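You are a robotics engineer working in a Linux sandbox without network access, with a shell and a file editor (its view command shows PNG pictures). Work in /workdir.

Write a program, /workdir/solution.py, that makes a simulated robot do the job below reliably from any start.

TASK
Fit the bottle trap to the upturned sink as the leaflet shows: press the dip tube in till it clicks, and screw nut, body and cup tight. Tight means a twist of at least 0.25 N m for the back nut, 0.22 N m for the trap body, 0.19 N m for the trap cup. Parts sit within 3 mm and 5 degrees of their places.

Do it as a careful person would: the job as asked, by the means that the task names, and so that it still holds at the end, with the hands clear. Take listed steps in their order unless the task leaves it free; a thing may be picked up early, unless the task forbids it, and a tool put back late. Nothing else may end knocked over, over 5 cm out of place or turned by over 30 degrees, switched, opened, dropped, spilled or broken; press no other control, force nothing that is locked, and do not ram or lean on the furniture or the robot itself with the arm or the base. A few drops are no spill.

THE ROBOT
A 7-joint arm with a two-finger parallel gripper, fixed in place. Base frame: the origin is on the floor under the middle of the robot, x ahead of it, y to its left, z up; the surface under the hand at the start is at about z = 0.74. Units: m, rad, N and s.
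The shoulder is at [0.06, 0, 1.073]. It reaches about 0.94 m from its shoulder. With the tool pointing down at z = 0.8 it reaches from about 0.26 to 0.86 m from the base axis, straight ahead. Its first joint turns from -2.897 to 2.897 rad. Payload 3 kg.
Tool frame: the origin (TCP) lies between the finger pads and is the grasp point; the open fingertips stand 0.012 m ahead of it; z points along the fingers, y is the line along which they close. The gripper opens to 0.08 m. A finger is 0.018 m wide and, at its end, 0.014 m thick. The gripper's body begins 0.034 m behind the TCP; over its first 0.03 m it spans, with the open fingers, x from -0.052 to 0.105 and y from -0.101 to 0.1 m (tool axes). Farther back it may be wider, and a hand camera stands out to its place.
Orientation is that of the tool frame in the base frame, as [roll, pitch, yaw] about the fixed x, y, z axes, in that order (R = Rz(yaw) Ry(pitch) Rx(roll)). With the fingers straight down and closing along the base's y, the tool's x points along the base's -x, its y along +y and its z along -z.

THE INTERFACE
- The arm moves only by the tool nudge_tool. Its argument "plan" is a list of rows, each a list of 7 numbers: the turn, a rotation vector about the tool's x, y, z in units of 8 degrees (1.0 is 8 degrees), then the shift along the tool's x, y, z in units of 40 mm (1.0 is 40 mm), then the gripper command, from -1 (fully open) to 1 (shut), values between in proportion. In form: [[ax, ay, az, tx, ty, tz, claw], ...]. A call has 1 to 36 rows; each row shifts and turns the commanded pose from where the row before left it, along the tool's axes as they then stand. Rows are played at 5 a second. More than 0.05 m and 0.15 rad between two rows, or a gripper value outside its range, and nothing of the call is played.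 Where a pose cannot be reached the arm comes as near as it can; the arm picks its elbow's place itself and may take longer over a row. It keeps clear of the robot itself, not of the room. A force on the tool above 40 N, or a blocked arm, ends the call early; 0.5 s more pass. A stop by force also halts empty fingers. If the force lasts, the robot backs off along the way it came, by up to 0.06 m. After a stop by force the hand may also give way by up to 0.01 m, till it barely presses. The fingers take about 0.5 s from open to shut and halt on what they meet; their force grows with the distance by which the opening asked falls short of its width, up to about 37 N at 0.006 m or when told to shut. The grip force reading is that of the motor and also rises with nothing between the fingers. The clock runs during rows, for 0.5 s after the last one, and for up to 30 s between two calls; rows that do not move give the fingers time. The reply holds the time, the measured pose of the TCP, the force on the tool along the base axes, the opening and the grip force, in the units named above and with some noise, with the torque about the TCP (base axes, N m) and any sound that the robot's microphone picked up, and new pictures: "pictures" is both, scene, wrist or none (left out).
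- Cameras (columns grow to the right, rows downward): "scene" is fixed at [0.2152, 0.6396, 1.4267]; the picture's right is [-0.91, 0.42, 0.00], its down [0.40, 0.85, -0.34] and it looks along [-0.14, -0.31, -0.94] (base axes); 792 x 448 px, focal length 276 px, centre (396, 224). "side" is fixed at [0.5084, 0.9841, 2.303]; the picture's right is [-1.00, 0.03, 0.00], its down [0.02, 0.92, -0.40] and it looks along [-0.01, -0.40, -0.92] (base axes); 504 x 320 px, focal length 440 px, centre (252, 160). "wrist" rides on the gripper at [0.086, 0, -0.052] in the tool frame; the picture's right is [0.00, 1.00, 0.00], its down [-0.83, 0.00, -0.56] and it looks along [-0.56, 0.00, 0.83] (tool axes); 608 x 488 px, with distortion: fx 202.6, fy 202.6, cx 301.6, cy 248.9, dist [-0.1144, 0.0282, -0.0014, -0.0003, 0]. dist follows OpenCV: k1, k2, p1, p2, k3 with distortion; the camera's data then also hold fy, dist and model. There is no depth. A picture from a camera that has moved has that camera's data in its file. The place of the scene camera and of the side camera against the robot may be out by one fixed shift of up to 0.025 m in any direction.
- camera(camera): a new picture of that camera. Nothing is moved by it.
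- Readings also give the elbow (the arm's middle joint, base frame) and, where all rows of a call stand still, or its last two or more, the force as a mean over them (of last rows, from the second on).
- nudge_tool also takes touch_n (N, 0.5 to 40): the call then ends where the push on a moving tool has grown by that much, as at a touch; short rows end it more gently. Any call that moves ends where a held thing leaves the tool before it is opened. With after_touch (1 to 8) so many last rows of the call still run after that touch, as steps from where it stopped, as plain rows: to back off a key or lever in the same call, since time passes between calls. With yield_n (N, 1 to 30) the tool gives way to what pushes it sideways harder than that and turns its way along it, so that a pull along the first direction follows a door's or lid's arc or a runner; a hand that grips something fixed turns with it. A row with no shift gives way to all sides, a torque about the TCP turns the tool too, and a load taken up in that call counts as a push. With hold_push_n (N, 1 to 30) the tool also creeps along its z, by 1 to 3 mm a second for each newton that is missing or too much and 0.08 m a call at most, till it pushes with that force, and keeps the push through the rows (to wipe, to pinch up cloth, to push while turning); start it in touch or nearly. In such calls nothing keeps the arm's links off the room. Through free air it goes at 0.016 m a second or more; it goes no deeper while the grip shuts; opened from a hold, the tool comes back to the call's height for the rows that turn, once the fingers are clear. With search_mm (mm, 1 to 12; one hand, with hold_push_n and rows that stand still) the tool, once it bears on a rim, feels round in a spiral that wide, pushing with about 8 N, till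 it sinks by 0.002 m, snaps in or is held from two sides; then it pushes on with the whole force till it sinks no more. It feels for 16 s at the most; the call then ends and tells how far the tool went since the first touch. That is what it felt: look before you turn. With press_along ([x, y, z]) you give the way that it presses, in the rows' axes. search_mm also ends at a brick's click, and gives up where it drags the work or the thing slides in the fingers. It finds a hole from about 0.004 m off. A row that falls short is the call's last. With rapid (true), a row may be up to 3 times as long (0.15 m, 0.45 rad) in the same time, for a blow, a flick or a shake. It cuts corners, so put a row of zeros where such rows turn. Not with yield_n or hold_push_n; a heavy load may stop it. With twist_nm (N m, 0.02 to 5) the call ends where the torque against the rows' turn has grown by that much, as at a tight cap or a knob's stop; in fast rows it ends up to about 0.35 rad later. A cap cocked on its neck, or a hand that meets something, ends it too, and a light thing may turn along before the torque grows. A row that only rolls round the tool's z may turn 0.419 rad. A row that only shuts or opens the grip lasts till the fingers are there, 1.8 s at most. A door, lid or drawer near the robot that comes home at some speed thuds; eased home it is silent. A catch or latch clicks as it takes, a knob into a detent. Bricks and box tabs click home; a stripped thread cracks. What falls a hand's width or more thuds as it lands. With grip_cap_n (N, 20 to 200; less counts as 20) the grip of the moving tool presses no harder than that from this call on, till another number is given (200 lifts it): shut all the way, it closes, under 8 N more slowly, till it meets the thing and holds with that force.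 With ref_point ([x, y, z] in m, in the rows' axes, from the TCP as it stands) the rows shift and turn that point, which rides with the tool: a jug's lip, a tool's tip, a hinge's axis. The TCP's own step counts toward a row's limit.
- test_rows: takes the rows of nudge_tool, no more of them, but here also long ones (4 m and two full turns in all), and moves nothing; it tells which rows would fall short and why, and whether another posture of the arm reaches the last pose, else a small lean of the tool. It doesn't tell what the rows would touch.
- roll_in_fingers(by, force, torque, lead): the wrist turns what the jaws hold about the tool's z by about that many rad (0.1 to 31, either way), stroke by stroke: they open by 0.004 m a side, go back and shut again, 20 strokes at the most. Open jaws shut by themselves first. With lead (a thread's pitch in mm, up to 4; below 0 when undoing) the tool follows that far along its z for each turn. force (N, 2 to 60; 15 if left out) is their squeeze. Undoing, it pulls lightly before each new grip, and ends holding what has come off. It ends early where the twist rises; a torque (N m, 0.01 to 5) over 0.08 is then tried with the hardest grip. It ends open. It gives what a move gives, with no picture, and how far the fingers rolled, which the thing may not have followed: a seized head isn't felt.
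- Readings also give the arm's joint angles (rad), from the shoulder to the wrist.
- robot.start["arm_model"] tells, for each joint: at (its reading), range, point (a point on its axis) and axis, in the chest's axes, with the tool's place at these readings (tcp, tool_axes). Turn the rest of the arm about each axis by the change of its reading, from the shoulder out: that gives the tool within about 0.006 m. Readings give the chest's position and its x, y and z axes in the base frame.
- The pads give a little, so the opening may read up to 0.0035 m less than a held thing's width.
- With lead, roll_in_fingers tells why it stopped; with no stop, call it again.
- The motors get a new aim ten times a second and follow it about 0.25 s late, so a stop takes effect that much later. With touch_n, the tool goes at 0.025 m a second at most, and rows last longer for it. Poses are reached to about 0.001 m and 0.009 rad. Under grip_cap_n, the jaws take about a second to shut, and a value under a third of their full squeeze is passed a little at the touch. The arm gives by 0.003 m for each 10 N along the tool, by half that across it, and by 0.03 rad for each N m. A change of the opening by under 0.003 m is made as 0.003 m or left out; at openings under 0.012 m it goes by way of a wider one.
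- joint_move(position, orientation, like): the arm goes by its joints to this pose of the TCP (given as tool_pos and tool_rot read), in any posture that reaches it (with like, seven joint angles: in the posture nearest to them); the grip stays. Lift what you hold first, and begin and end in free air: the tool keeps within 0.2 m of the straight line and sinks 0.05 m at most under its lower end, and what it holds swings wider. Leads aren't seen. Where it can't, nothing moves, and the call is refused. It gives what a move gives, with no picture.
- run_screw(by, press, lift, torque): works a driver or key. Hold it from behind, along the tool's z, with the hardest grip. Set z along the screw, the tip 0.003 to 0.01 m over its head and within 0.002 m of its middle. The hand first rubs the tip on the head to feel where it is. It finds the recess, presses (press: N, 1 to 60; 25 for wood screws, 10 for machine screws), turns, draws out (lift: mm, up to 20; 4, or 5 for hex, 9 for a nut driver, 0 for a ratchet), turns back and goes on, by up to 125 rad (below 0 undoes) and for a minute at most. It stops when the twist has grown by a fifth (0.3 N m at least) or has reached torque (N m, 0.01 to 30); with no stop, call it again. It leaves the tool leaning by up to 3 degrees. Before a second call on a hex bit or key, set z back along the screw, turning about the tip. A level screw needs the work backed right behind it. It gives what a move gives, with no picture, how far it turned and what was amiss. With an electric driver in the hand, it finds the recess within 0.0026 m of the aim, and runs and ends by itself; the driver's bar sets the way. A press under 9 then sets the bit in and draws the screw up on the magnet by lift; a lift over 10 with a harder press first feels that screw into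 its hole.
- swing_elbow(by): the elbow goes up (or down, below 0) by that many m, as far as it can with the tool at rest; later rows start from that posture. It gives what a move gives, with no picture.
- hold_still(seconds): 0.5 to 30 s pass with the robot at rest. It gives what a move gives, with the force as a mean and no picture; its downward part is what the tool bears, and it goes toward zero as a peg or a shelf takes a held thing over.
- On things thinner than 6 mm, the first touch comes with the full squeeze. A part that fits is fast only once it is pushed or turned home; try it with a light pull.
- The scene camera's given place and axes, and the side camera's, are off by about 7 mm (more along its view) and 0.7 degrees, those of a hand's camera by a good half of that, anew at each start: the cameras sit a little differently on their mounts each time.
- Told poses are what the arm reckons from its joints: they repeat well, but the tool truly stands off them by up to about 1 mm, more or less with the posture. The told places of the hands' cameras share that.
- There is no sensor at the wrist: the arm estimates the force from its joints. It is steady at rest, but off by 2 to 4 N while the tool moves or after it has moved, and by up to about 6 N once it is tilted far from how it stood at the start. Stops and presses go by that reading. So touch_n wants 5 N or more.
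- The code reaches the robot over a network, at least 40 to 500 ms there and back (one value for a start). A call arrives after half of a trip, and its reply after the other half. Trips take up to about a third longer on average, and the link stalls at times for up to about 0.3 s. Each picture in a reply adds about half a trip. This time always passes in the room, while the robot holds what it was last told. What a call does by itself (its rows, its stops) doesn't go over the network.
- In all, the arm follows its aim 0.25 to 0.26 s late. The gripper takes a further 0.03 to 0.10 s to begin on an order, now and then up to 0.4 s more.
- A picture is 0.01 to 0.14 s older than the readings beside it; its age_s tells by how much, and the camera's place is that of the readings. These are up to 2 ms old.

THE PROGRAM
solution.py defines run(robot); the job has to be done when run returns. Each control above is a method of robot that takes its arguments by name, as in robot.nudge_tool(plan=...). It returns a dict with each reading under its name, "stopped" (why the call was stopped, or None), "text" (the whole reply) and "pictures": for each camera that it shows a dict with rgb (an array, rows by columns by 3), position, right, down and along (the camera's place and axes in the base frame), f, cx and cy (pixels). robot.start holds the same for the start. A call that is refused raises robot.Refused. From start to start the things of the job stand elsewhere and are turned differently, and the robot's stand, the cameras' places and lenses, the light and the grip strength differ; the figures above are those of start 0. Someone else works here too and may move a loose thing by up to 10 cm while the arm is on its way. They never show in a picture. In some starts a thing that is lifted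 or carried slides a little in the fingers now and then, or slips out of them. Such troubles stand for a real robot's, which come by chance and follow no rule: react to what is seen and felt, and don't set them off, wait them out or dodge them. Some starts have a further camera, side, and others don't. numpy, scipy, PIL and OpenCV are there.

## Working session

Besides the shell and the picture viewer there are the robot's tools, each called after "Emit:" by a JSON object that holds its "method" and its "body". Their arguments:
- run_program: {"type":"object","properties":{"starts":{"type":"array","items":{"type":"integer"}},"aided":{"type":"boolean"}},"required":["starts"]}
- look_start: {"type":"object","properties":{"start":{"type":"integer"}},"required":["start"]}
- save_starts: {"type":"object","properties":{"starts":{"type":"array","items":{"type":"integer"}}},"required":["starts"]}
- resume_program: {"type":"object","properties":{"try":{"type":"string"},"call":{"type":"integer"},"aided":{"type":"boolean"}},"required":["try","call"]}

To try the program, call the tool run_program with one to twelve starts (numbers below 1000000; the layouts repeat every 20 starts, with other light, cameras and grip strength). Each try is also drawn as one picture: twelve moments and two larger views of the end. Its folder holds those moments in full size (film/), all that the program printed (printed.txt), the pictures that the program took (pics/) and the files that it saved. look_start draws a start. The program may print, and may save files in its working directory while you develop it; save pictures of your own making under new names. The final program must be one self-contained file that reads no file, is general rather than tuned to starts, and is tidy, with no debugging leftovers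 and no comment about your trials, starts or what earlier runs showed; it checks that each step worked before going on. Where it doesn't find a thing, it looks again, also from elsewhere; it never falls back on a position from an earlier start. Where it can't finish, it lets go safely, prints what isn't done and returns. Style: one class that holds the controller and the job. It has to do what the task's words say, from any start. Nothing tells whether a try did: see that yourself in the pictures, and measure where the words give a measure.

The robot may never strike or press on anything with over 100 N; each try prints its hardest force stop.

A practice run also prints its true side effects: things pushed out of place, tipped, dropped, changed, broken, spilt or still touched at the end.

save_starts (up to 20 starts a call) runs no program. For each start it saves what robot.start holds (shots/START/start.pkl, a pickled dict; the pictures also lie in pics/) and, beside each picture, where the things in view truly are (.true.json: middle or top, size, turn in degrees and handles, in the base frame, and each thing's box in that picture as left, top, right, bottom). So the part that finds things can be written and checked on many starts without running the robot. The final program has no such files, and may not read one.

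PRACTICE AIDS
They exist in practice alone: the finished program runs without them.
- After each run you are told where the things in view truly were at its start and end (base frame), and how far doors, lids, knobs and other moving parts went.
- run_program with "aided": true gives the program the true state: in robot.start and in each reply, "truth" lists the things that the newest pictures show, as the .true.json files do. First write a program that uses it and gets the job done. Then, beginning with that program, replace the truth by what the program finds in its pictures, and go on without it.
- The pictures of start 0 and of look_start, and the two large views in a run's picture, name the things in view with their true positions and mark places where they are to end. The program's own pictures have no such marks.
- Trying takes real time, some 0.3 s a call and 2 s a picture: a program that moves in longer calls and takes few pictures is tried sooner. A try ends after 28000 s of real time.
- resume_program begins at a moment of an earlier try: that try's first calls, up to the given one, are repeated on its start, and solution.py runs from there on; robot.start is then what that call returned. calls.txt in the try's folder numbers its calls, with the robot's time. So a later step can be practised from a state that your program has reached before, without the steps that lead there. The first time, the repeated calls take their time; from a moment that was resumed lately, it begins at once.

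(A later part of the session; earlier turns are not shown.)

```bash
cd /workdir && cat src/50_arm.py
```

```text
    # ------------------------------------------------------------------ arm and hand

    def chain(self, postures):
        """The tool's places and axes, and the joints' points and axes, for rows of joint angles."""
        R, t = np.tile(np.eye(3), (len(postures), 1, 1)), np.zeros((len(postures), 3))
        points, ways = [], []
        for point, axis, change in zip(self.joint_points, self.joint_axes, (postures - self.joint_zero).T):
            points.append(R @ point + t)
            ways.append(R @ axis)
            R = R @ turn(change[:, None] * axis)
            t = points[-1] - R @ point
        return R @ self.tool_zero[:3, 3] + t, R @ self.tool_zero[:3, :3], np.stack(points, 1), np.stack(ways, 1)

    def solve(self, T, postures):
        """Draws rows of joint angles toward a tool pose; returns those that get there."""
        for count in range(44):
            p, R, points, ways = self.chain(postures)
            error = np.hstack([T[:3, 3] - p, 0.3 * turn_of(T[:3, :3] @ R.transpose(0, 2, 1))])
            if np.abs(error).max() < 1e-4:
                break
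            J = np.concatenate([np.cross(ways, p[:, None] - points), 0.3 * ways], 2)
            relax = postures * [0, 0, -0.3, 0, -0.1, 0, 0] * (count < 14)
            rest = error - (relax[:, None] @ J)[:, 0]
            step = relax + (J @ np.linalg.solve(J.transpose(0, 2, 1) @ J + 4e-4 * np.eye(6), rest[..., None]))[..., 0]
            step /= np.maximum(np.abs(step).max(1, keepdims=True) / 0.4, 1)
            postures = np.clip(postures + step, np.maximum(self.joint_low + 0.1, [-9, -9, -9, 0.62, -9, -9, -9]),
                               self.joint_high - 0.1)
        return postures[np.linalg.norm(error, axis=1) < 0.5 * MM]

    def strain(self, postures):
        """Small for postures that are far from the joints' ends and have the elbow up."""
        share = (2 * postures - self.joint_low - self.joint_high) / (self.joint_high - self.joint_low)
        swung = postures[..., 2] ** 2
        return (share ** 6).sum(-1) + 0.3 * swung + 2 * swung ** 3 + 0.05 * postures[..., 4] ** 2

    def within_reach(self, T):
        wrist = place(T, -0.21 * Z)
        return np.linalg.norm(wrist - self.joint_points[1]) < 0.81 and np.linalg.norm(T[:2, 3]) > 0.28

    def posture(self, T, *onward):
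        """The easiest joint angles for a tool pose that keep the arm off things, also at poses to follow; or None."""
        if not all(map(self.within_reach, (T, *onward))):
            return None
        facing = bearing(T[:3, 3] - self.joint_points[0])
        postures = self.solve(T, np.array([(facing, 0.5, 0, 1.9, fifth, 0.7, seventh)
                                           for fifth in (-1.2, 0, 1.2) for seventh in (-2.8, -0.8, 1.2)]))
        for q in postures[np.argsort(self.strain(postures))]:
            along = np.concatenate([q[None]] + [self.solve(other, q[None]) for other in onward])
            if len(along) > len(onward) and self.arm_room(along) > 5 * MM:
                return q
        return None

    def effort(self, T, *onward):
        """A cost for the arm's posture at a tool pose; infinite if there is none."""
        q = self.posture(T, *onward)
        return np.inf if q is None else self.strain(q) + max(4 - self.arm_room(q[None]) / 0.02, 0)

    def arm_room(self, postures):
        """The least gap between the wrist or forearm and the things."""
        _, R, points, ways = self.chain(postures)
        balls = [(points[:, 6] + R @ (x, 0, z), radius) for x, z, radius in WRIST_BALLS]
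        balls += [(points[:, 5] + ways[:, 5] * aside - ways[:, 4] * back, radius)
                  for aside, back, radius in FOREARM_BALLS]
        centres, radii = zip(*balls)
        return (self.gap(np.array(centres), self.others(self.held), 0.1).T - radii).min()

    def room(self, T, opening, ignore=(), load=None):
        """The least gap (up to 40 mm) between the things and the hand at a tool pose, with a part in it if given."""
        points, need = hand_skin(opening)
        names = self.others(self.held, *ignore)
        gap = (self.gap(place(T, points), names, 0.045) - need).min()
        if load is not None:
            gap = min(gap, self.gap(place(T @ load, self.shapes[self.held].skin[::5]), names, 0.045).min())
        return min(gap, 0.04)

    def call(self, control, aim, **arguments):
        """Works a control that is to end at a commanded pose; returns whether a stop that was asked for ended it."""
        self.reading = getattr(self.robot, control)(**arguments)
        self.sounds += str(self.reading.get('heard') or '')
        stop = self.reading['stopped'] or ''
        if 'measured one' in stop:
            aim = self.tool
        elif stop or 'hold_push_n' in arguments:
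            way = unit((aim - self.aim)[:3, 3]) if stop else aim[:3, 2]
            aim = shifted(aim, way * (way @ (self.tool - aim)[:3, 3]))
        miss = np.linalg.inv(aim) @ self.tool
        astray = np.linalg.norm(miss[:3, 3]) > 4 * MM or np.linalg.norm(turn_of(miss[:3, :3])) > 0.06
        self.aim = self.tool if astray else aim
        if stop and 'asked' not in stop:
            at_work = 'hold_push_n' in arguments or 'grip_cap_n' in arguments
            self.knocks += ('limit' in stop or 'blocked' in stop) and not at_work
            raise RuntimeError(stop)
        return bool(stop)

    def play(self, steps, **options):
        """Plays (turn, shift) steps in the tool's axes; returns whether a stop that was asked for ended them.

        The arm takes shifts in tenths of a millimetre, so what is rounded off one row goes into the next.
        """
        claw = float(np.clip(1 - self.opening / 0.04, -1, 1))
        for first in range(0, len(steps), 36):
            aim, exact, plan = self.aim, self.aim, []
            for spin, shift in steps[first:first + 36]:
                exact = exact @ pose(shift, turn(spin))
                shift = np.round(local(aim, exact[:3, 3]), 4)
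                aim = aim @ pose(shift, turn(spin))
                plan.append([*(spin / (8 * DEG)).tolist(), *(shift / (40 * MM)).tolist(), claw])
            if self.call('nudge_tool', aim, plan=plan, **options):
                return True
        return False

    def move(self, goal, pace=20 * MM, **options):
        """Moves the tool straight to a pose, by `pace` a row."""
        spin, shift = turn_of(self.aim[:3, :3].T @ goal[:3, :3]), local(self.aim, goal[:3, 3])
        count = int(max(np.linalg.norm(shift) / pace, np.linalg.norm(spin) / 0.14)) + 1
        return self.play([(spin / count, shift / count @ turn(spin * k / count)) for k in range(count)], **options)

    def rise(self, height, pace=20 * MM, **options):
        return self.move(shifted(self.aim, Z * height), pace, **options)

    def withdraw(self, distance=APPROACH):
        self.move(self.aim @ pose(-distance * Z), 8 * MM)

    def roll(self, angle, pace, lead_in=0, **options):
        count = int(abs(angle) / pace) + 1
        return self.play([STILL] * lead_in + [(Z * angle / count, np.zeros(3))] * count, **options)

    def push(self, *forces):
        """Presses along the tool with each force in turn; a push is also best taken off in this way."""
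        for force in forces:
            self.play([STILL] * 7, hold_push_n=force)

    def grip(self, opening):
        self.opening = min(opening, 0.08)
        self.play([STILL])

    def squeeze(self):
        """Shuts the fingers on soft rubber: gently at first, since it may kick against its support, then fully."""
        self.opening = 0
        with suppress(RuntimeError):
            self.play([STILL], grip_cap_n=20)
        self.play([STILL], grip_cap_n=200)

    def ladder(self, T, q, height):
        """Tool poses with their joint angles, a short step apart, from a pose up to a height or as near as can be."""
        for share, inward in product((1, 0.6, 0.3), (0, 0.25, 0.6)):
            lift = max(height - T[2, 3], 0) * share
            rungs, count = [(T, q)], int(np.ceil(lift / 0.1 - 0.01))
            for _ in range(count):
                above = shifted(rungs[-1][0], lift / count * (Z - inward * heading(bearing(T[:3, 3]))))
                found = self.solve(above, rungs[-1][1][None])
                if not len(found):
                    break
                rungs.append((above, found[0]))
            else:
                return rungs
        return [(T, q)]

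    def is_free(self, start, end, hand_room, arm_room):
        """Whether hand and arm keep the given room while the joints go straight from one posture to another."""
        postures = np.linspace(start, end, int(np.abs(end - start).max() / 0.05) + 3)
        places, turns, _, _ = self.chain(postures)
        return self.arm_room(postures) > arm_room and all(
            self.room(pose(p, R), self.opening, load=self.load) > hand_room for p, R in zip(places, turns))

    def route(self, goal, posture, first, last):
        """The stations (pose, joint angles) of a way up to one height, over to another and down; None if not free."""
        stations = self.ladder(self.tool, self.joints, first)[-1:] + self.ladder(goal, posture, last)[::-1]
        leaving, arriving = (min(self.room(T, self.opening, load=self.load) - 3 * MM, 8 * MM)
                             for T in (self.tool, goal))
        lift, qs = (stations[0][0] - self.tool)[:3, 3], [q for _, q in stations]
        free = (self.is_free(qs[0], qs[1], 0.022, 0.01)
                and all(self.is_free(start, end, arriving, 0) for start, end in zip(qs[1:], qs[2:]))
                and all(self.room(shifted(self.tool, lift * share), self.opening, load=self.load) > leaving
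                        for share in np.linspace(0, 1, int(lift[2] / 0.02) + 2)))
        return stations if free else None

    def lowest_route(self, goal, posture):
        """The lowest free route, or None. With a part in the hand it climbs on the way rather than at the start."""
        for last in np.arange(min(self.tool[2, 3], goal[2, 3]), 1.25, 0.03):
            level = self.route(goal, posture, last, last)
            if level:
                climbs = (self.route(goal, posture, first, max(last, goal[2, 3] + 0.02) + 0.015)
                          for first in np.arange(self.tool[2, 3], last - 0.04, 0.03) if self.held)
                return next(filter(None, climbs), level)
        return None

    def cross(self, goal, *onward):
        """Goes up, over and down to a tool pose; returns whether there was a way."""
        posture = self.posture(goal, *onward)
        if posture is None:
            raise RuntimeError('a pose is out of reach')
        for lifts_left in (2, 1, 0):
            stations = self.lowest_route(goal, posture)
            if stations is None:
                return False
            top, expected = stations[0]
            if top[2, 3] < self.tool[2, 3] + 2 * MM:
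                break
            self.move(top, 30 * MM)
            if not lifts_left or np.abs(self.joints - expected).max() < 0.25:
                break
        for T, q in stations[1:]:
            self.swing(T, q)
        return True

    def travel(self, goal, *onward):
        """Goes through free air to a tool pose, by way of a high and easy one if need be."""
        facing = bearing(self.tool[:3, 3])
        high = pose(0.45 * heading(facing) + 1.17 * Z, self.downward(facing))
        if not (self.cross(goal, *onward) or self.cross(high) and self.cross(goal, *onward)):
            raise RuntimeError('there is no free way')

    def swing(self, goal, posture, halvings=4):
        """Goes straight by the joints to a pose and posture.

        Where that bends the tool's way much, the arm would seek a way of its own, so it is taken in halves.
        """
        places, turns, _, _ = self.chain(np.linspace(self.joints, posture, 9))
        chord = np.linspace(places[0], places[-1], 9)
        if np.linalg.norm(places - chord, axis=1).max() < 0.12 and places[:, 2].min() > chord[:, 2].min() - 0.025:
            with suppress(self.robot.Refused):
                self.call('joint_move', goal, position=goal[:3, 3].tolist(), like=posture.tolist(),
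                          orientation=Rotation.from_matrix(goal[:3, :3]).as_euler('xyz').tolist())
                return
        if halvings and np.abs(posture - self.joints).max() > 0.2:
            self.swing(pose(places[4], turns[4]), (self.joints + posture) / 2, halvings - 1)
            self.swing(goal, posture, halvings - 1)
        else:
            self.move(goal, 30 * MM)
```

```bash
cd /workdir && ls runs/058_start93/pics | head -8; ls runs/058_start93/pics | wc -l; cat runs/058_start93/printed.txt | head -40; ls runs/058_start93/pics/*.png | tr '\n' ' ' | sed 's#runs/058_start93/pics/##g'; echo; cat runs/058_start93/pics/$(ls runs/058_start93/pics | grep json | sed -n 10p) | head -c 900
```

```text
000_scene.json
000_scene.png
000_wrist.json
000_wrist.png
002_wrist.json
002_wrist.png
005_wrist.json
005_wrist.png
220
seal: fitted
washer: fitted
nut: fitted
gasket: the held thing left the tool; the commanded pose is now the measured one
gasket: there is no free way
putting down: there is no free way
gasket: stopped in row 5: the held thing left the tool; the commanded pose is now the measured one
gasket: stopped in row 3: the held thing left the tool; the commanded pose is now the measured one
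gasket: stopped in row 2: the held thing left the tool; the commanded pose is now the measured one
putting down: the held thing left the tool; the commanded pose is now the measured one
gasket: fitted
body: fitted
tube: fitted
cup: fitted
000_scene.png 000_wrist.png 002_wrist.png 005_wrist.png 008_wrist.png 010_wrist.png 013_wrist.png 015_wrist.png 018_wrist.png 021_wrist.png 023_wrist.png 026_wrist.png 029_wrist.png 031_wrist.png 034_wrist.png 037_wrist.png 040_wrist.png 042_wrist.png 046_wrist.png 053_wrist.png 057_wrist.png 059_wrist.png 068_wrist.png 071_wrist.png 073_wrist.png 076_wrist.png 079_wrist.png 085_wrist.png 089_wrist.png 091_wrist.png 102_wrist.png 104_wrist.png 107_wrist.png 109_wrist.png 113_wrist.png 119_wrist.png 123_wrist.png 125_wrist.png 183_wrist.png 185_wrist.png 188_wrist.png 190_wrist.png 193_wrist.png 200_wrist.png 205_wrist.png 208_wrist.png 210_wrist.png 212_wrist.png 214_wrist.png 216_wrist.png 218_wrist.png 221_wrist.png 223_wrist.png 226_wrist.png 229_wrist.png 236_wrist.png 240_wrist.png 242_wrist.png 246_wrist.png 255_wrist.png 257_wrist.png 261_wrist.png 267_wrist.png 272_wrist.png 280_wrist.png 282_wrist.png 285_wrist.png 295_wrist.png 297_wrist.png 300_wrist.png 312_wrist.png 314_wrist.png 317_wrist.png 323_wrist.png 327_wrist.png 329_wrist.png 336_wrist.png 338_wrist.png 342_wrist.png 356_wrist.png 358_wrist.png 360_wrist.png 362_wrist.png 367_wrist.png 372_wrist.png 378_wrist.png 389_wrist.png 391_wrist.png 394_wrist.png 399_wrist.png 402_wrist.png 404_wrist.png 458_wrist.png 460_wrist.png 462_wrist.png 464_wrist.png 468_wrist.png 474_wrist.png 476_wrist.png 480_wrist.png 482_wrist.png 495_wrist.png 506_wrist.png 508_wrist.png 512_wrist.png 517_wrist.png 522_wrist.png 524_wrist.png 581_wrist.png 583_wrist.png 
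{"position": [0.3824, 0.1985, 0.9883], "right": [-0.4623, 0.8867, -0.0015], "down": [0.7318, 0.3825, 0.5641], "along": [0.5008, 0.2597, -0.8257], "f": 202.6, "cx": 301.6, "cy": 248.9, "fy": 202.6, "dist": [-0.1144, 0.0282, -0.0014, -0.0003, 0], "model": "radial", "age_s": 0.05}
```

```bash
cd /workdir && cat src/60_looking.py; ls dev | head -80; cat dev/mk.sh
```

```text
    # ------------------------------------------------------------------ looking

    def picture(self):
        self.play([STILL], pictures='wrist')
        return self.develop(self.reading['pictures']['wrist'])

    @staticmethod
    def downward(facing, lean=0.0):
        """The tool pointing down with its camera looking along a bearing, leaning that way."""
        return turn(heading(facing - np.pi / 2) * lean) @ axes(-Z, -heading(facing))

    def look_from(self, target, choices):
        """A picture from the first (side, lean, distance, angle off the camera's axis) that the arm can take."""
        for side, lean, distance, off in choices:
            R = self.downward(bearing(target) + side, lean)
            sight = R @ self.mount[:3, :3] @ [0, -np.sin(off), np.cos(off)]
            T = pose(target - sight * distance - R @ self.mount[:3, 3], R)
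            if self.room(T, self.opening, load=self.load) > 0.02 and self.posture(T) is not None:
                self.travel(T)
                return [self.picture()]
        return []

    def look_at(self, target, distance, sides=(0.7, -0.7), lean=0.1):
        """Pictures of a place from several sides."""
        views = []
        for side in sides if self.joints[6] < 0 else sides[::-1]:
            views += self.look_from(target, [(side * share, lean + more, distance + back, 0.17)
                                             for back in (0, 0.04, 0.1, 0.18) for share in (1, 0.6, 0.3)
                                             for more in (0, 0.2, 0.4)])
        return views

    def survey(self):
        """Finds the sink, calibrates the wrist camera on it, and finds the boards, the leaflet and the parts."""
        facing = bearing(self.tool[:3, 3])
        for side in (0, -0.6, -1.2, 0.6, -1.8, 1.2):
            self.travel(pose(0.45 * heading(facing + side) + 1.2 * Z, self.downward(facing + side)))
            score, T = self.spot_sink(self.picture())
            if score > 0.45:
                break
        else:
            raise RuntimeError('the sink is not to be seen')
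        self.things['sink'] = T
        facing, reach = bearing(T[:3, 3]), np.linalg.norm(T[:2, 3])
        views = []
        for side, further in ((0.55, 0.08), (-0.55, 0.08), (0, -0.03)):
            self.travel(pose((reach + further) * heading(facing + side) + 1.13 * Z, self.downward(facing + side)))
            views.append(self.picture())
        self.things['sink'] = self.fit('sink', T, views, SLIDING, spreads=(8, 6, 4, 3, 2))
        self.spot_furniture(views)
        self.spot_table(views)

        views = views[-1:]
        for choice in ((0.3, 0.4, 0.12, -0.1), (1.5, 0.1, 0.2, 0.3), (2.9, -0.2, 0.25, 0.2), (0, 0, 0.13, 0.1),
                       (-1.5, 0.1, 0.12, 0), (-1.9, -0.3, 0.14, 0.5)):
            views += self.look_from(self.things['sink'][:3, 3] + 134 * MM * Z, [choice])
        self.things['sink'] = self.fit('sink', self.things['sink'], views, SLIDING,
                                       spreads=(8, 6, 4, 3, 2, 1.5, 1, 1), calibrate=True)
        self.spot_parts()

    def spot_parts(self):
        """Forgets where the loose parts were and looks over both boards for them."""
        views = {board: self.look_at(self.things[board][:3, 3] + 0.03 * heading(bearing(self.axis())), 0.3, lean=0)
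                 for board in BOARDS[::-1]}
        self.things = {name: T for name, T in self.things.items() if name not in PARTS or name in self.stacked}
        self.chamfers = [None, None]
        for board, names in (('peg board', ('body', 'cup', 'tube')), ('ring board', RINGS[::-1])):
            self.things[board] = self.fit(board, self.things[board], views[board], SWIVELLING, (), (6, 4, 3, 2, 1, 1))
            for name in names:
                if name not in self.stacked:
                    merit, T = self.seek(name, views[board], self.things[board][:3, 3], 0.24)
                    if merit > SURE[name]:
                        self.things[name] = T

    def centre(self, name):
        return place(self.things[name], self.shapes[name].centre)

    def note_pose(self, name, T, last):
        """Records a loose part's pose, at rest on its support; of the tube's two ends, the same stays its bottom."""
        shape, way = self.shapes[name], T[:3, 2]
        level = unit(way * Z if abs(way[2]) > 0.5 else way * (X + Y))
        leeway = 2 + 2 * (name == 'tube')
        if level @ way > np.cos(1.3 * leeway * DEG) and (name != 'body' or way[2] > 0.5):
            R = axes(level, T[:3, 0])
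            T = pose(place(T, shape.centre) - R @ shape.centre, R)
        sunk = -self.gap(place(T, shape.skin), set(BOARDS) & set(self.things), 5 * MM).min()
        T = shifted(T, Z * np.clip(sunk / MM, 1 - leeway, leeway - 1) * MM * (sunk > -leeway * MM))
        if name == 'tube':
            if last is not None and last[:3, 2] @ T[:3, 2] < 0:
                T = T @ TUBE_FLIP
            if last is None or np.linalg.norm(T[:3, 3] - last[:3, 3]) > 0.04:
                self.chamfers = [None, None]
        self.things[name] = T

    def look_closely(self, name, spot):
        """Looks for a loose part near a spot, and at its neighbours; returns its merit and pose."""
        views = self.look_at(spot, 0.2)
        merit, T = self.match(name, views, spot, 24 * MM)
        if merit < SURE[name]:
            return merit, T
        if np.linalg.norm(place(T, self.shapes[name].centre) - spot) > 0.03:
            views += self.look_at(place(T, self.shapes[name].centre), 0.2, (0.2,))
        T = self.fit(name, T, views, [3 * MM] * 3 + [0.1] * 3, self.others(name, *BOARDS), (1.5, 1, 1))
        for other in set(PARTS) & set(self.others(name, *self.stacked)):
            if np.linalg.norm(self.centre(other) - spot) < 0.15:
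                self.recheck(other, views)
        return self.merit(name, T, views), T

    def recheck(self, name, views):
        """Follows a neighbour that may have been shifted."""
        T = self.fit(name, self.things[name], views, [3 * MM] * 3 + [0.1] * 3, self.others(name, *BOARDS), (2, 1.5, 1))
        merit = self.merit(name, T, views)
        if merit < SURE[name]:
            old, spot = self.things[name], self.centre(name)
            del self.things[name]
            merit, T = self.seek(name, views, spot, 0.14)
            self.things[name] = old
        if merit > SURE[name]:
            self.note_pose(name, T, self.things[name])

    def sightings(self, name, regions, distance, sides):
        """Close looks at the places in some regions where a part seems to be."""
        for region in regions:
            views = self.look_at(region * (X + Y) + BOARD * Z, distance, sides, lean=0)
            for merit, T in self.candidates(name, views, region, 0.8 * distance)[:3]:
                if merit > 0.7 * SURE[name]:
                    yield self.look_closely(name, place(T, self.shapes[name].centre))

    def locate(self, name):
        """Finds a loose part: where it last was, then around there, then all over the table from two heights.

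        A clear sighting ends the search; a faint one counts only where a whole round brings no better.
        """
        regions = [self.things[board][:3, 3] for board in BOARDS][::1 if name in RINGS else -1] + [self.axis()]
        best, last = (0, None), self.things.get(name)
        if last is not None:
            regions.insert(0, self.centre(name))
            best = self.look_closely(name, regions[0])
            del self.things[name]
        for distance, sides in ((0.3, (0.7, -0.7)), (0.42, (1.5, 0, -1.5))):
            for sighting in self.sightings(name, regions, distance, sides) if best[0] < CLEAR[name] else ():
                best = max(best, sighting, key=lambda item: item[0])
                if best[0] > CLEAR[name]:
                    break
            if best[0] > SURE[name]:
                self.note_pose(name, best[1], last)
                return
        raise LookupError(f'the {name} is not to be found')

    def shift_sink(self, T):
        change = T[:3, 3] - self.things['sink'][:3, 3]
        for name in ['sink'] + self.stacked:
            self.things[name] = shifted(self.things[name], change)

    def track_sink(self, views):
        """Follows the sink and what is on it; returns whether it is about where it was."""
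        old, hiders = self.things['sink'], self.others('sink', 'leaflet', *BOARDS)
        T = self.fit('sink', old, views, SLIDING, hiders, (4, 3, 2, 1, 1))
        if self.score('sink', T, views, hiders, 0.2) < SURE['sink']:
            return False
        self.shift_sink(T)
        return True

    def locate_sink(self):
        """Finds the sink again from high up, after it has been moved."""
        for sides in ((0.6, -0.6), (1.4, 0, -1.4)):
            views = self.look_at(self.things['sink'][:3, 3] + 0.1 * Z, 0.38, sides, lean=0)
            self.shift_sink(self.sweep('sink', views, [self.things['sink']], level_grid(0.14, 4 * MM))[0])
            if self.track_sink(views):
                if 'body' in self.done:
                    spun = [self.things['body'] @ pose(R=turn(Z * yaw * DEG)) for yaw in range(0, 360, 8)]
                    self.things['body'] = self.sweep('body', views, spun, np.zeros((1, 3)))[0]
                return
        raise RuntimeError('the sink is not to be seen')

    def apparent_shift(self, shape, T, other):
        """How far apart two poses of a shape in the tool frame look to the camera, its own spin aside."""
        skin = self.shapes[shape].skin[::7]
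        points = place(T, skin)
        change = place(pose(other[:3, 3], axes(other[:3, 2], T[:3, 0])), skin) - points
        return np.linalg.norm(np.cross(change, unit(points - self.mount[:3, 3])), axis=1).max()

    def check_load(self, view, strict=True):
        """Measures how the held part sits between the fingers; if strict, it must be seen there as well as felt."""
        name = shape = self.held
        across, along = MM, 0.1 * MM
        if view.opening < self.opening + 2 * MM:
            raise RuntimeError(f'the {name} has left the hand')
        if name == 'gasket':
            shape, across, along = 'held gasket', 0.2 * MM, 1.5 * MM
            self.shapes[shape] = squashed(self.shapes[name], max(view.opening / self.span, 0.2))
        views = [SimpleNamespace(**{**vars(view), 'tool': np.eye(4)})]
        steady = self.fit(shape, self.load, views, (across, 0.1 * MM, along, 0.003, 0.001, 0.02))
        if np.linalg.norm((steady - self.load)[:3, 3]) > 1.5 * MM + 0.02 * self.shapes[shape].centre[2]:
            steady = self.fit(shape, self.load, views, (0.2 * MM, 0.1 * MM, 0.6 * MM, 0.003, 0.001, 0.02))
        shifts, slid = level_grid(14 * MM, MM)[:, [0, 2, 1]], []
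        for angles, leeway, doubt in (([0], 0.001, 0.04), (np.arange(-60, 61, 4), 0.1, 0.08)):
            guesses = self.sweep(shape, views, [pose(R=turn(Y * angle * DEG)) @ self.load for angle in angles], shifts)
            slid += [(doubt, self.fit(shape, T, views, (5 * MM, 0.2 * MM, 5 * MM, leeway / 5, leeway, 0.05)))
                     for T in [self.load] + guesses[:3]]
        pad = level_grid(12 * MM, 2 * MM)[:, [0, 2, 1]] * [0.75, 1, 1] + view.opening / 2 * Y
        choices = [(self.score(shape, steady, views, showing=0.4), steady)]
        for doubt, T in slid:
            score = self.score(shape, T, views, showing=0.4)
            if self.apparent_shift(shape, steady, T) < 1.6 * MM + 0.03 * self.shapes[shape].centre[2]:
                choices.append((score, steady))
            elif score - doubt > 0.45 and self.shapes[shape].distance(local(T, pad)).min() < 2.5 * MM:
                choices.append((score - doubt, T))
        score, self.load = max(choices, key=lambda item: item[0])
        self.things[name] = view.tool @ self.load
        if strict and score * min(self.colour_share(name, self.load, views) / 0.3, 1) < 0.7 * SURE[name]:
            raise RuntimeError(f'the {name} is not seen in the hand')
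a.png
b.png
base.py
body.png
c1.txt
c2.txt
cal1.py
cal4.npy
cham.pkl
collect.py
cup.png
ds.py
e1.py
e10.py
e11.py
e12.py
e13.py
e14.py
e15.py
e16.py
e17.py
e2.py
e3.py
e4.py
e5.py
e6.py
e7.py
e8.py
e9.py
e_chaos.py
e_chaos2.py
e_close.py
e_gasket.py
ed.py
flipdata.pkl
flipfits.pkl
gasket.png
harness.py
kin.py
lay.py
leaf0.png
leaf1.png
leaf2.png
leaf3.png
leaf4.png
leaf5.png
leaf6.png
leaf7.png
leaf8.png
loose.pkl
m.py
mk.sh
nut.png
off.py
ov.py
p.sh
p1.py
parts.png
patch_cases.pkl
rect.py
res.pkl
scene0.png
scene12.png
scene18.png
scene6.png
seal.png
search.pkl
sink.png
slips.py
src_w10a
src_w11a
src_w12a
src_w13a
src_w13b
src_w13c
src_w13d
src_w7a
sum.sh
t1.py
t10.py
# mk.sh [resume-state|-] [stop-after]
cd /workdir; cat src/*.py dev/harness.py > solution.py
[ -n "$1" ] && [ "$1" != - ] && sed -i "s#^RESUME = None#RESUME = '$(realpath $1)'#" solution.py
[ -n "$2" ] && sed -i "s#^STOP_AFTER = None#STOP_AFTER = '$2'#" solution.py
python -c "import solution" && rm -f log.txt
```

```bash
cd /workdir && python - <<'E'
import cv2,glob,numpy as np,re
fs=sorted(glob.glob('runs/058_start93/pics/*_wrist.png'))
fs=[f for f in fs if 185<=int(f.split('/')[-1][:3])<=362]
print(len(fs))
ims=[]
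for f in fs:
    im=cv2.imread(f)[60:400,104:504]
    im=cv2.resize(im,(240,204),interpolation=cv2.INTER_AREA)
    cv2.putText(im,f.split('/')[-1][:3],(3,16),0,0.55,(0,255,255),2)
    ims.append(im)
while len(ims)%7: ims.append(ims[0]*0)
cv2.imwrite('dev/m93.png',np.vstack([np.hstack(ims[i:i+7]) for i in range(0,len(ims),7)]))
E
```

```text
44
```

View /workdir/dev/m93.png

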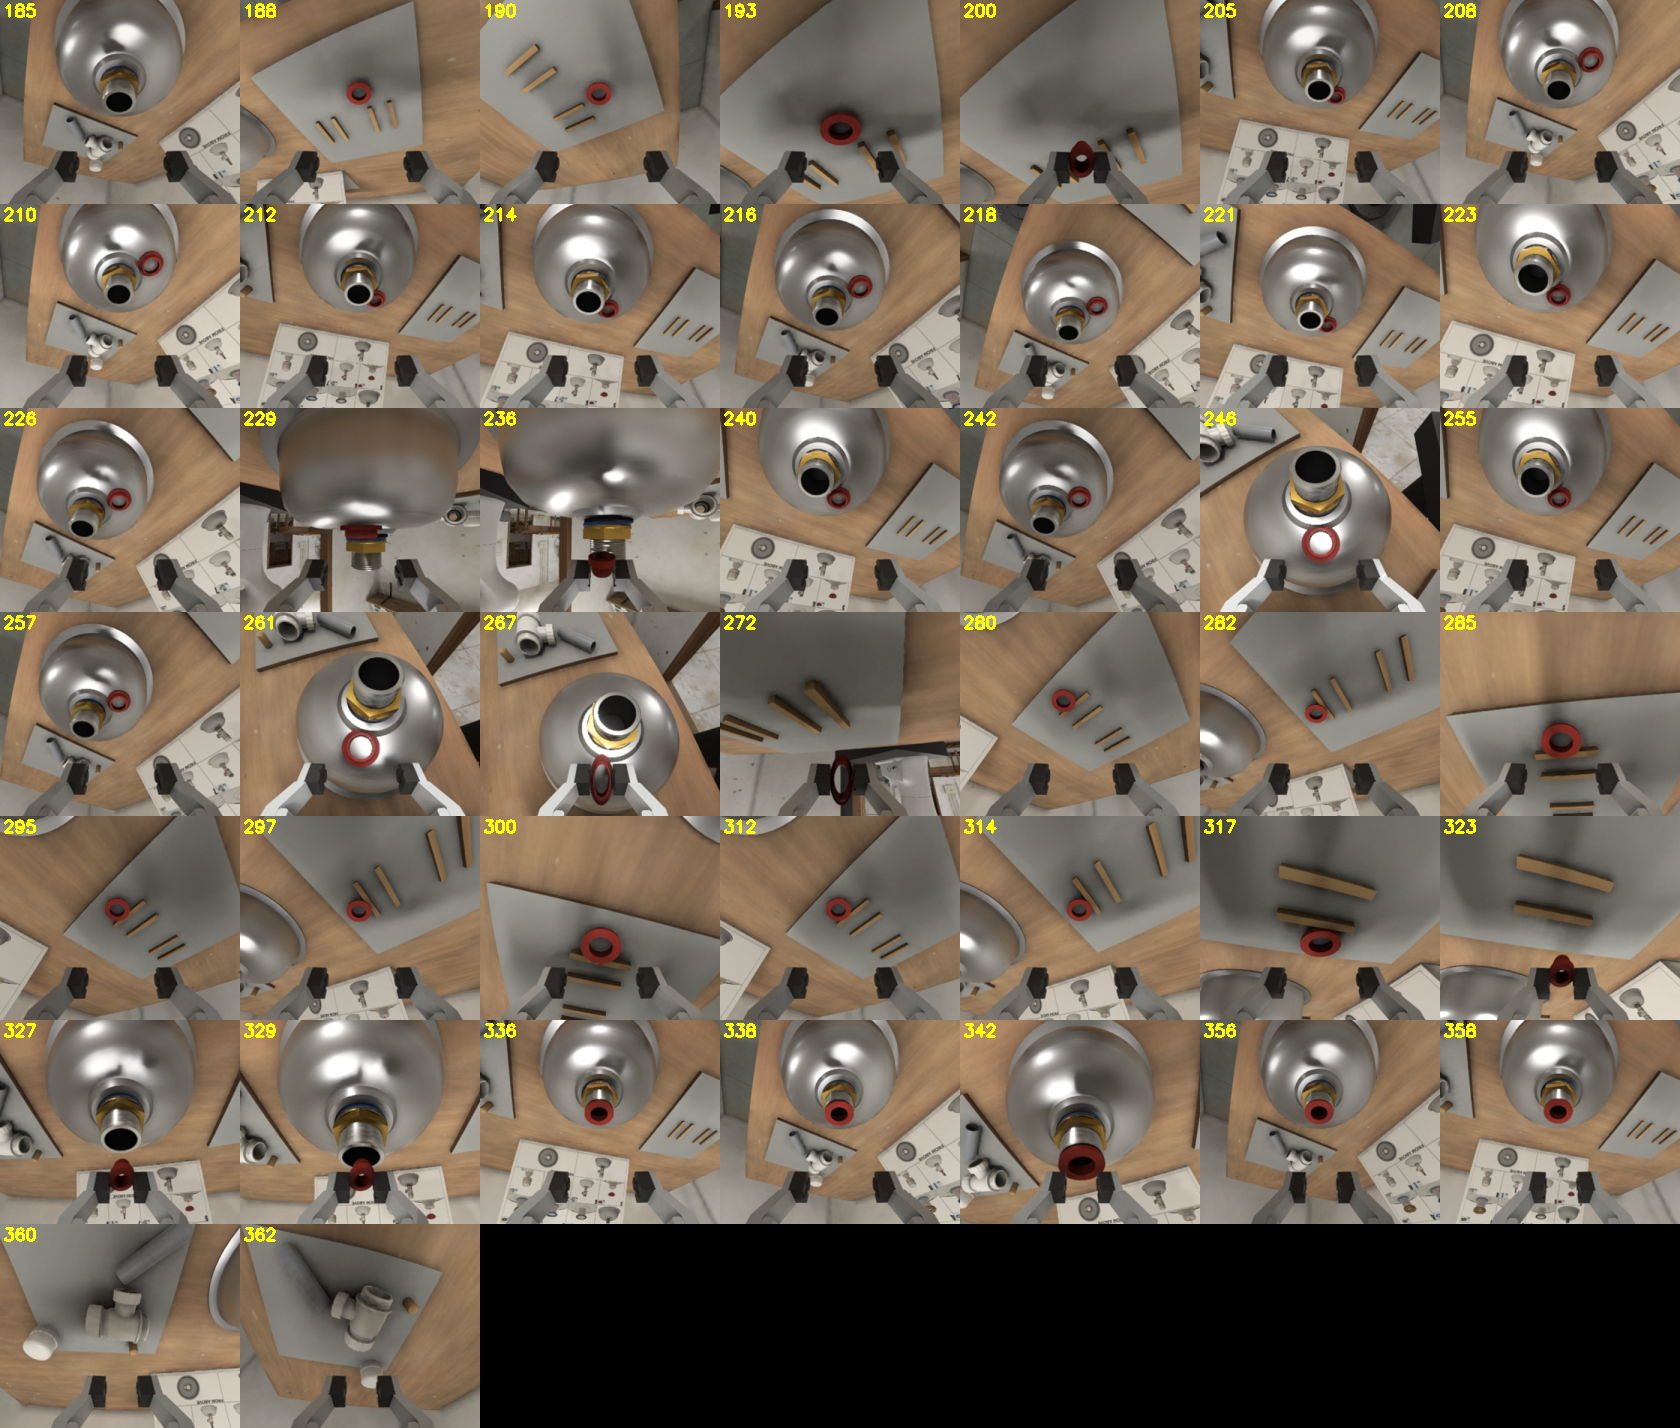

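```bash
cd /workdir && python - <<'E'
import cv2,glob,numpy as np,re
fs=sorted(glob.glob('runs/058_start94/pics/*_wrist.png'))
fs=[f for f in fs if 95<=int(f.split('/')[-1][:3])<=215]
print(len(fs))
ims=[]
for f in fs:
    im=cv2.imread(f)[60:400,104:504]
    cv2.putText(im,f.split('/')[-1][:3],(3,16),0,0.55,(0,255,255),2)
    ims.append(im)
while len(ims)%4: ims.append(ims[0]*0)
cv2.imwrite('dev/m94.png',np.vstack([np.hstack(ims[i:i+4]) for i in range(0,len(ims),4)]))
E
sed -n 100,200p runs/058_start94/calls.txt | awk '{printf "%s:%s:%s  ",$1,$2,substr($4,1,1)}'; echo; cat dev/harness.py
```

```text
17
100:211.6:n  101:219.1:n  102:221.3:n  103:223.6:n  104:231.0:n  105:233.3:n  106:234.5:n  107:237.5:n  108:238.6:n  109:240.6:n  110:248.8:n  111:251.0:n  112:252.2:n  113:255.3:n  114:256.3:n  115:258.0:n  116:265.9:n  117:268.4:n  118:269.6:n  119:272.6:n  120:273.7:n  121:275.4:n  122:283.6:n  123:285.9:n  124:287.1:n  125:290.2:n  126:291.2:n  127:292.9:n  128:300.8:n  129:303.0:n  130:304.7:n  131:307.7:n  132:308.7:n  133:309.9:n  134:311.1:n  135:313.3:n  136:314.3:n  137:317.6:j  138:318.7:n  139:321.8:j  140:322.9:n  141:325.8:j  142:326.9:n  143:330.1:j  144:331.1:n  145:334.5:j  146:335.6:n  147:338.8:j  148:340.0:n  149:348.8:j  150:349.9:n  151:353.6:j  152:354.6:n  153:359.6:n  154:362.9:j  155:364.1:j  156:365.1:n  157:366.4:n  158:367.4:n  159:370.8:n  160:372.6:n  161:374.8:n  162:377.0:n  163:384.8:n  164:387.0:n  165:389.1:n  166:392.1:n  167:393.2:n  168:394.9:n  169:397.0:n  170:398.6:n  171:400.3:n  172:401.9:n  173:404.1:n  174:405.9:n  175:407.9:n  176:409.0:n  177:411.4:j  178:412.4:n  179:416.2:j  180:417.3:n  181:423.4:j  182:424.4:n  183:428.1:j  184:429.1:n  185:435.0:n  186:436.5:j  187:437.5:n  188:439.0:n  189:441.1:n  190:442.4:j  191:443.4:n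  192:447.0:j  193:448.1:n  194:450.8:j  195:451.9:n  196:455.1:j  197:456.1:n  198:458.8:j  199:459.9:n  200:463.4:j  


# ---------------------------------------------------------------- development harness
import pickle, time, traceback, os, sys
np.set_printoptions(precision=1, suppress=True, linewidth=220)
RESUME = None
STOP_AFTER = None
NAMES={'sink':'upturned steel sink','seal':'rubber seal','washer':'plastic washer','nut':'back nut','gasket':'stepped gasket','body':'trap body','tube':'dip tube','cup':'trap cup','leaflet':'leaflet'}
LOG = open('log.txt', 'w', buffering=1)
class Done(BaseException): pass
class Spy(TrapFitter):
    ncall = 0; depth = 0; truth = {}; nimg = 0; last_views = (); npic = 0
    def log(self, *a): print(f'[{self.ncall} {self.reading["clock"]:.0f}s]', '  ' * self.depth, *a, file=LOG)
    def call(self, control, aim, **k):
        try:
            return super().call(control, aim, **k)
        except self.robot.Refused as e:
            self.log('REFUSED', control, e); raise
        finally:
            self.ncall += 1; r = self.reading
            if r.get('truth') and k.get('pictures'): self.truth = {t['name']: t for t in r['truth']}
            opts = {a: b for a, b in k.items() if a not in ('plan', 'position', 'orientation', 'like')}
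            if control == 'joint_move' and r['stopped']: opts['like'] = np.round(k['like'], 2).tolist()
            extra = [l for l in r['text'].split('\n') if l.split(':')[0] not in ('clock','tool_pos','tool_rot','wrist_force','ft_torque','opening','grip_force','joint angles','elbow','chest position','chest axes','mean force','stops so far',"joints allow a turn about the tool's z of")]
            self.log('.', control[:5], len(k.get('plan', '')), opts or '', 'p', np.array(r['tool_pos']) * 1000, 'e', (self.tool - self.aim)[:3, 3] * 1000, 'F', np.array(r['wrist_force']), 'tz %.2f' % r['ft_torque'][2], 'op %.1f' % (r['opening'] * 1000), 'q', ' '.join('%.2f' % x for x in r['joint angles']), (lambda g: 'ARMROOM %.0f' % (g * 1000) if g < 0.012 else '')(self.arm_room(self.joints[None])), ' | '.join(extra)[:260] if not k.get('pictures') else (r['stopped'] or ''), r.get('heard') or '')
    def develop(self, picture):
        v = super().develop(picture); v.rgb = picture['rgb']; self.npic += 1; v.n = self.npic; self.last_views = (list(self.last_views) + [v])[-3:]
        pickle.dump(dict(call=self.ncall, pic={k: x for k, x in picture.items() if k != 'rgb'}, reading={k: x for k, x in self.reading.items() if k != 'pictures'},
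                         state={k: x for k, x in vars(self).items() if k in ('things', 'load', 'held', 'mount', 'told_mount', 'stacked', 'done')}), open(f'm{v.n:03d}.pkl', 'wb'))
        cv2.imwrite(f'v{v.n:03d}.jpg', v.rgb[::-1, ::-1, ::-1], [cv2.IMWRITE_JPEG_QUALITY, 85])
        return v
    def err(self, name):
        t = self.truth.get(NAMES[name])
        if name not in self.things: return 'unknown'
        s = f'{name} at {self.centre(name) * 1000} tilt {tilt_of(self.things[name]) / DEG:.1f}'
        return s + (f' err {(self.centre(name) - t["centre"]) * 1000} true tilt {t.get("tilt")}' if t else '')
    def draw(self, tag, name, views, shape=None):
        ims = []
        if name not in self.things: return
        for v in views:
            T = self.things[name]; c = np.round(self.project(v, self.centre(name))); half, scale = 110, 2
            im = cv2.getRectSubPix(v.rgb[:, :, ::-1].copy(), (2 * half + 1, 2 * half + 1), (float(c[0]), float(c[1])))
            im = (255 * (cv2.resize(im, None, fx=scale, fy=scale, interpolation=cv2.INTER_CUBIC) / 255.) ** 0.75).astype('uint8')
            for n, sh, col in ((name, shape or name, (0, 255, 0)), ('sink', 'sink', (255, 0, 255))):
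                p, t, o, _ = self.contour(v, sh, self.things[n], self.others(n, 'leaflet', *BOARDS))
                for q in (self.project(v, p) - c + half + 0.5) * scale - 0.5: cv2.circle(im, (int(q[0] * 16), int(q[1] * 16)), 12, col, -1, cv2.LINE_AA, 4)
            im = im[::-1, ::-1].copy(); cv2.putText(im, f'{self.ncall} {tag} {name} v{v.n}', (4, 16), 0, 0.55, (0, 255, 255), 1); ims.append(im)
        for im in ims:
            self.nimg += 1; cv2.imwrite(f'o{self.nimg:03d}_{tag}_{name}.jpg', im, [cv2.IMWRITE_JPEG_QUALITY, 90])
    def save(self, tag):
        keep = {k: v for k, v in vars(self).items() if k not in ('robot', 'troubles', 'shapes', 'reading', 'last_views') and not callable(v)}
        pickle.dump(keep, open(f's_{tag}_{self.ncall}.pkl', 'wb'))
def brief(x):
    if isinstance(x, np.ndarray): return str(x[:3, 3] * 1000) if x.shape == (4, 4) else str(x * 1000) if x.shape == (3,) else 'arr'
    if isinstance(x, SimpleNamespace): return f'plan(cost {x.cost:.1f} slant {np.arccos(np.clip(-x.grasp[2,2],-1,1))/DEG:.0f} h {x.grasp[2,3]*1000:.0f} op {x.opening*1000:.0f} skew {x.skew/DEG:.0f})' if hasattr(x, 'cost') else 'view'
    if isinstance(x, (list, tuple)): return '[' + ','.join(brief(y) for y in x[:4]) + ']'
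    return f'{x:.3f}' if isinstance(x, float) else str(x)
def spy(method, after=None, quiet=False):
    inner = getattr(TrapFitter, method)
    def outer(self, *a, **k):
        if method == 'install': self.save(a[0])
        if not quiet: self.log('>', method, *map(brief, a))
        self.depth += 1; t0 = time.time(); r = None
        try:
            r = inner(self, *a, **k); return r
        except Exception as e:
            r = 'RAISED ' + repr(e)
            if not isinstance(e, (RuntimeError, self.robot.Refused)) and type(e) is not LookupError: self.log(traceback.format_exc())
            raise
        finally:
            self.depth -= 1
            try: note = after(self, *a) if after else ''
            except Exception as e: note = repr(e)
            self.log('<', method, *(map(brief, a[:1]) if quiet else ()), '=', brief(r), note or '', '(%.0fs)' % (time.time() - t0))
            if method == 'install' and a[0] == STOP_AFTER: raise Done
    setattr(Spy, method, outer)
def a_survey(f):
    return '\n   '.join([''] + [f.err(n) for n in ('sink',) + PARTS] + [f'mount {(f.mount - f.told_mount)[:3, 3] * 1000}'])
def a_loose(f, name, *a): f.draw('loose', name, f.last_views[-2:]); return f.err(name)
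def a_stack(f, name): f.draw('stack', name, f.last_views[-2:]); return f.err(name) + ' ' + f.err('sink')
def a_load(f, view, *a):
    n = f.held; f.draw('load', n, [view], f'held {n}' if f'held {n}' in f.shapes else n)
    return f'{f.err(n)} load {f.load[:3, 3] * 1000} axis {f.load[:3, 2] * 100}'
for m in ('install', 'fetch', 'look_closely', 'locate_sink', 'pick', 'put_down', 'hover', 'set_on', 'comb', 'press', 'screw', 'regrip', 'tighten', 'let_go', 'measure_chamfer', 'resists_pull', 'inspect', 'stand_over', 'drag', 'seat_gasket', 'seat_tube', 'spot_parts'):
    if hasattr(TrapFitter, m): spy(m)
spy('survey', a_survey); spy('locate', a_loose); spy('seen_on_stack', a_stack); spy('check_load', a_load, True)
spy('track_stack', lambda f, v: f.err('sink') + ' axis %s' % (f.axis() * 1000), True)
for m in ('plan_grasp', 'lower', 'chamfer', 'match', 'plan_rest'): spy(m, None, True)
def restore(robot, path):
    f = Spy.__new__(Spy); vars(f).update(pickle.load(open(path, 'rb'))); f.robot, f.reading, f.shapes = robot, robot.start, build_shapes()
    f.depth = 0; f.aim = f.tool; f.troubles = (RuntimeError, ValueError, LookupError, robot.Refused); vars(f).setdefault('tried', []); vars(f).setdefault('fast', set()); vars(f).setdefault('knocks', 0); vars(f).setdefault('dead_ends', [])
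    if 'overview' in vars(f):
        keep = f.things; f.things = {k: T for k, T in keep.items() if k not in PARTS}; f.spot_table(f.overview); f.things = keep; del f.overview
    return f
def run(robot):
    t0 = time.time()
    if RESUME:
        f = restore(robot, RESUME); f.survey = lambda: None; inner = f.install
        f.install = lambda name: None if name in f.done else inner(name)
    else:
        f = Spy(robot)
    try: f.run()
    except Done: pass
    print('calls', f.ncall, 'pics', f.npic, 'clock', f.reading['clock'], 'real %.0f' % (time.time() - t0))
```

View /workdir/dev/m94.png

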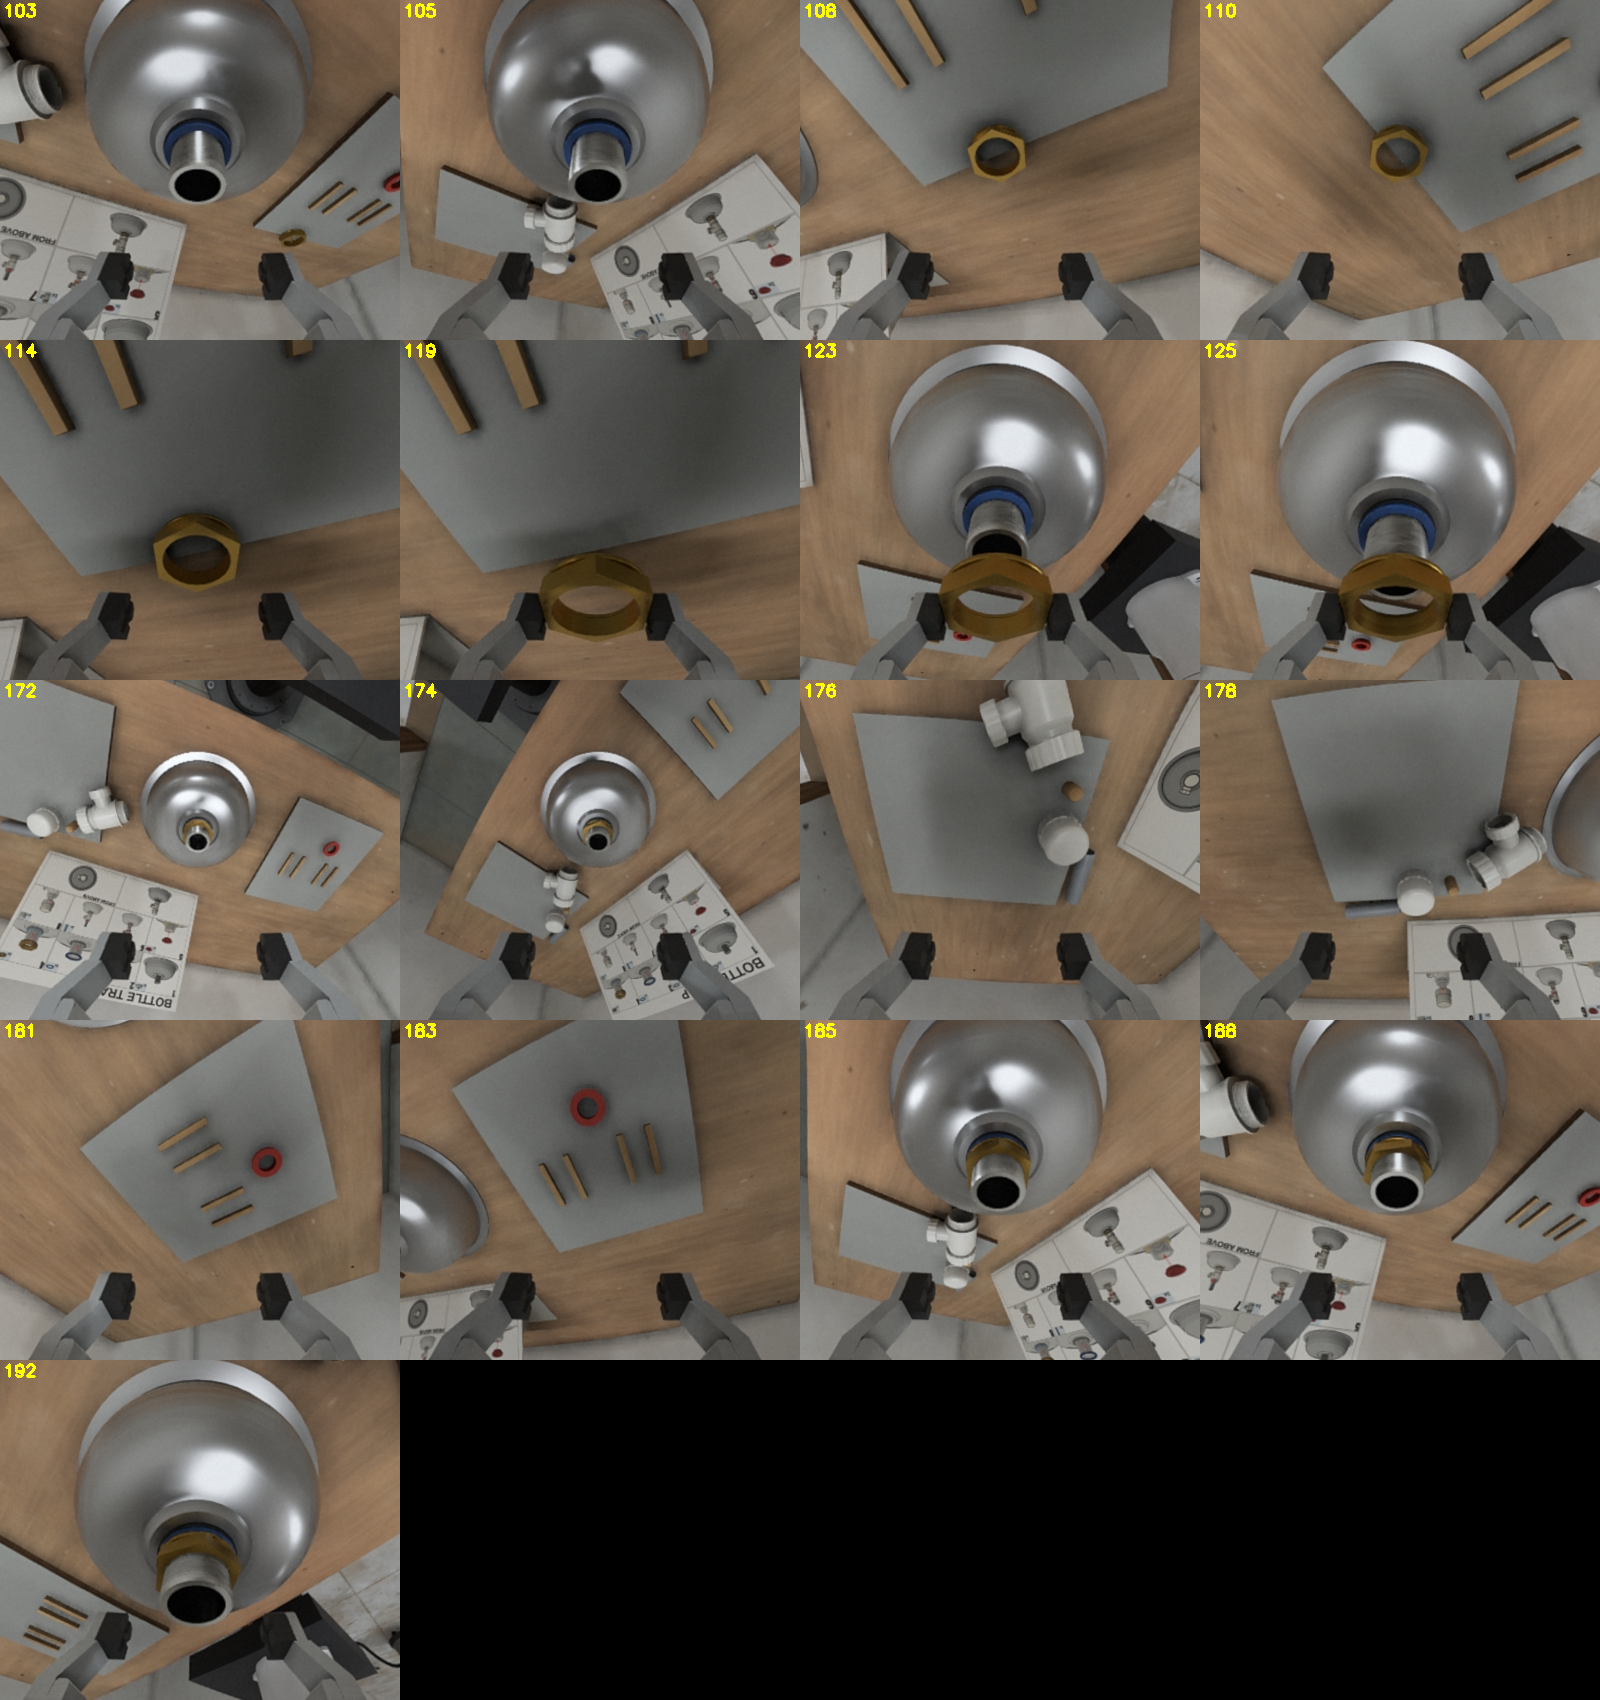

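```bash
cd /workdir && cp solution.py dev/final_058.py && sh dev/mk.sh && tail -3 solution.py
```

```text
    try: f.run()
    except Done: pass
    print('calls', f.ncall, 'pics', f.npic, 'clock', f.reading['clock'], 'real %.0f' % (time.time() - t0))
```

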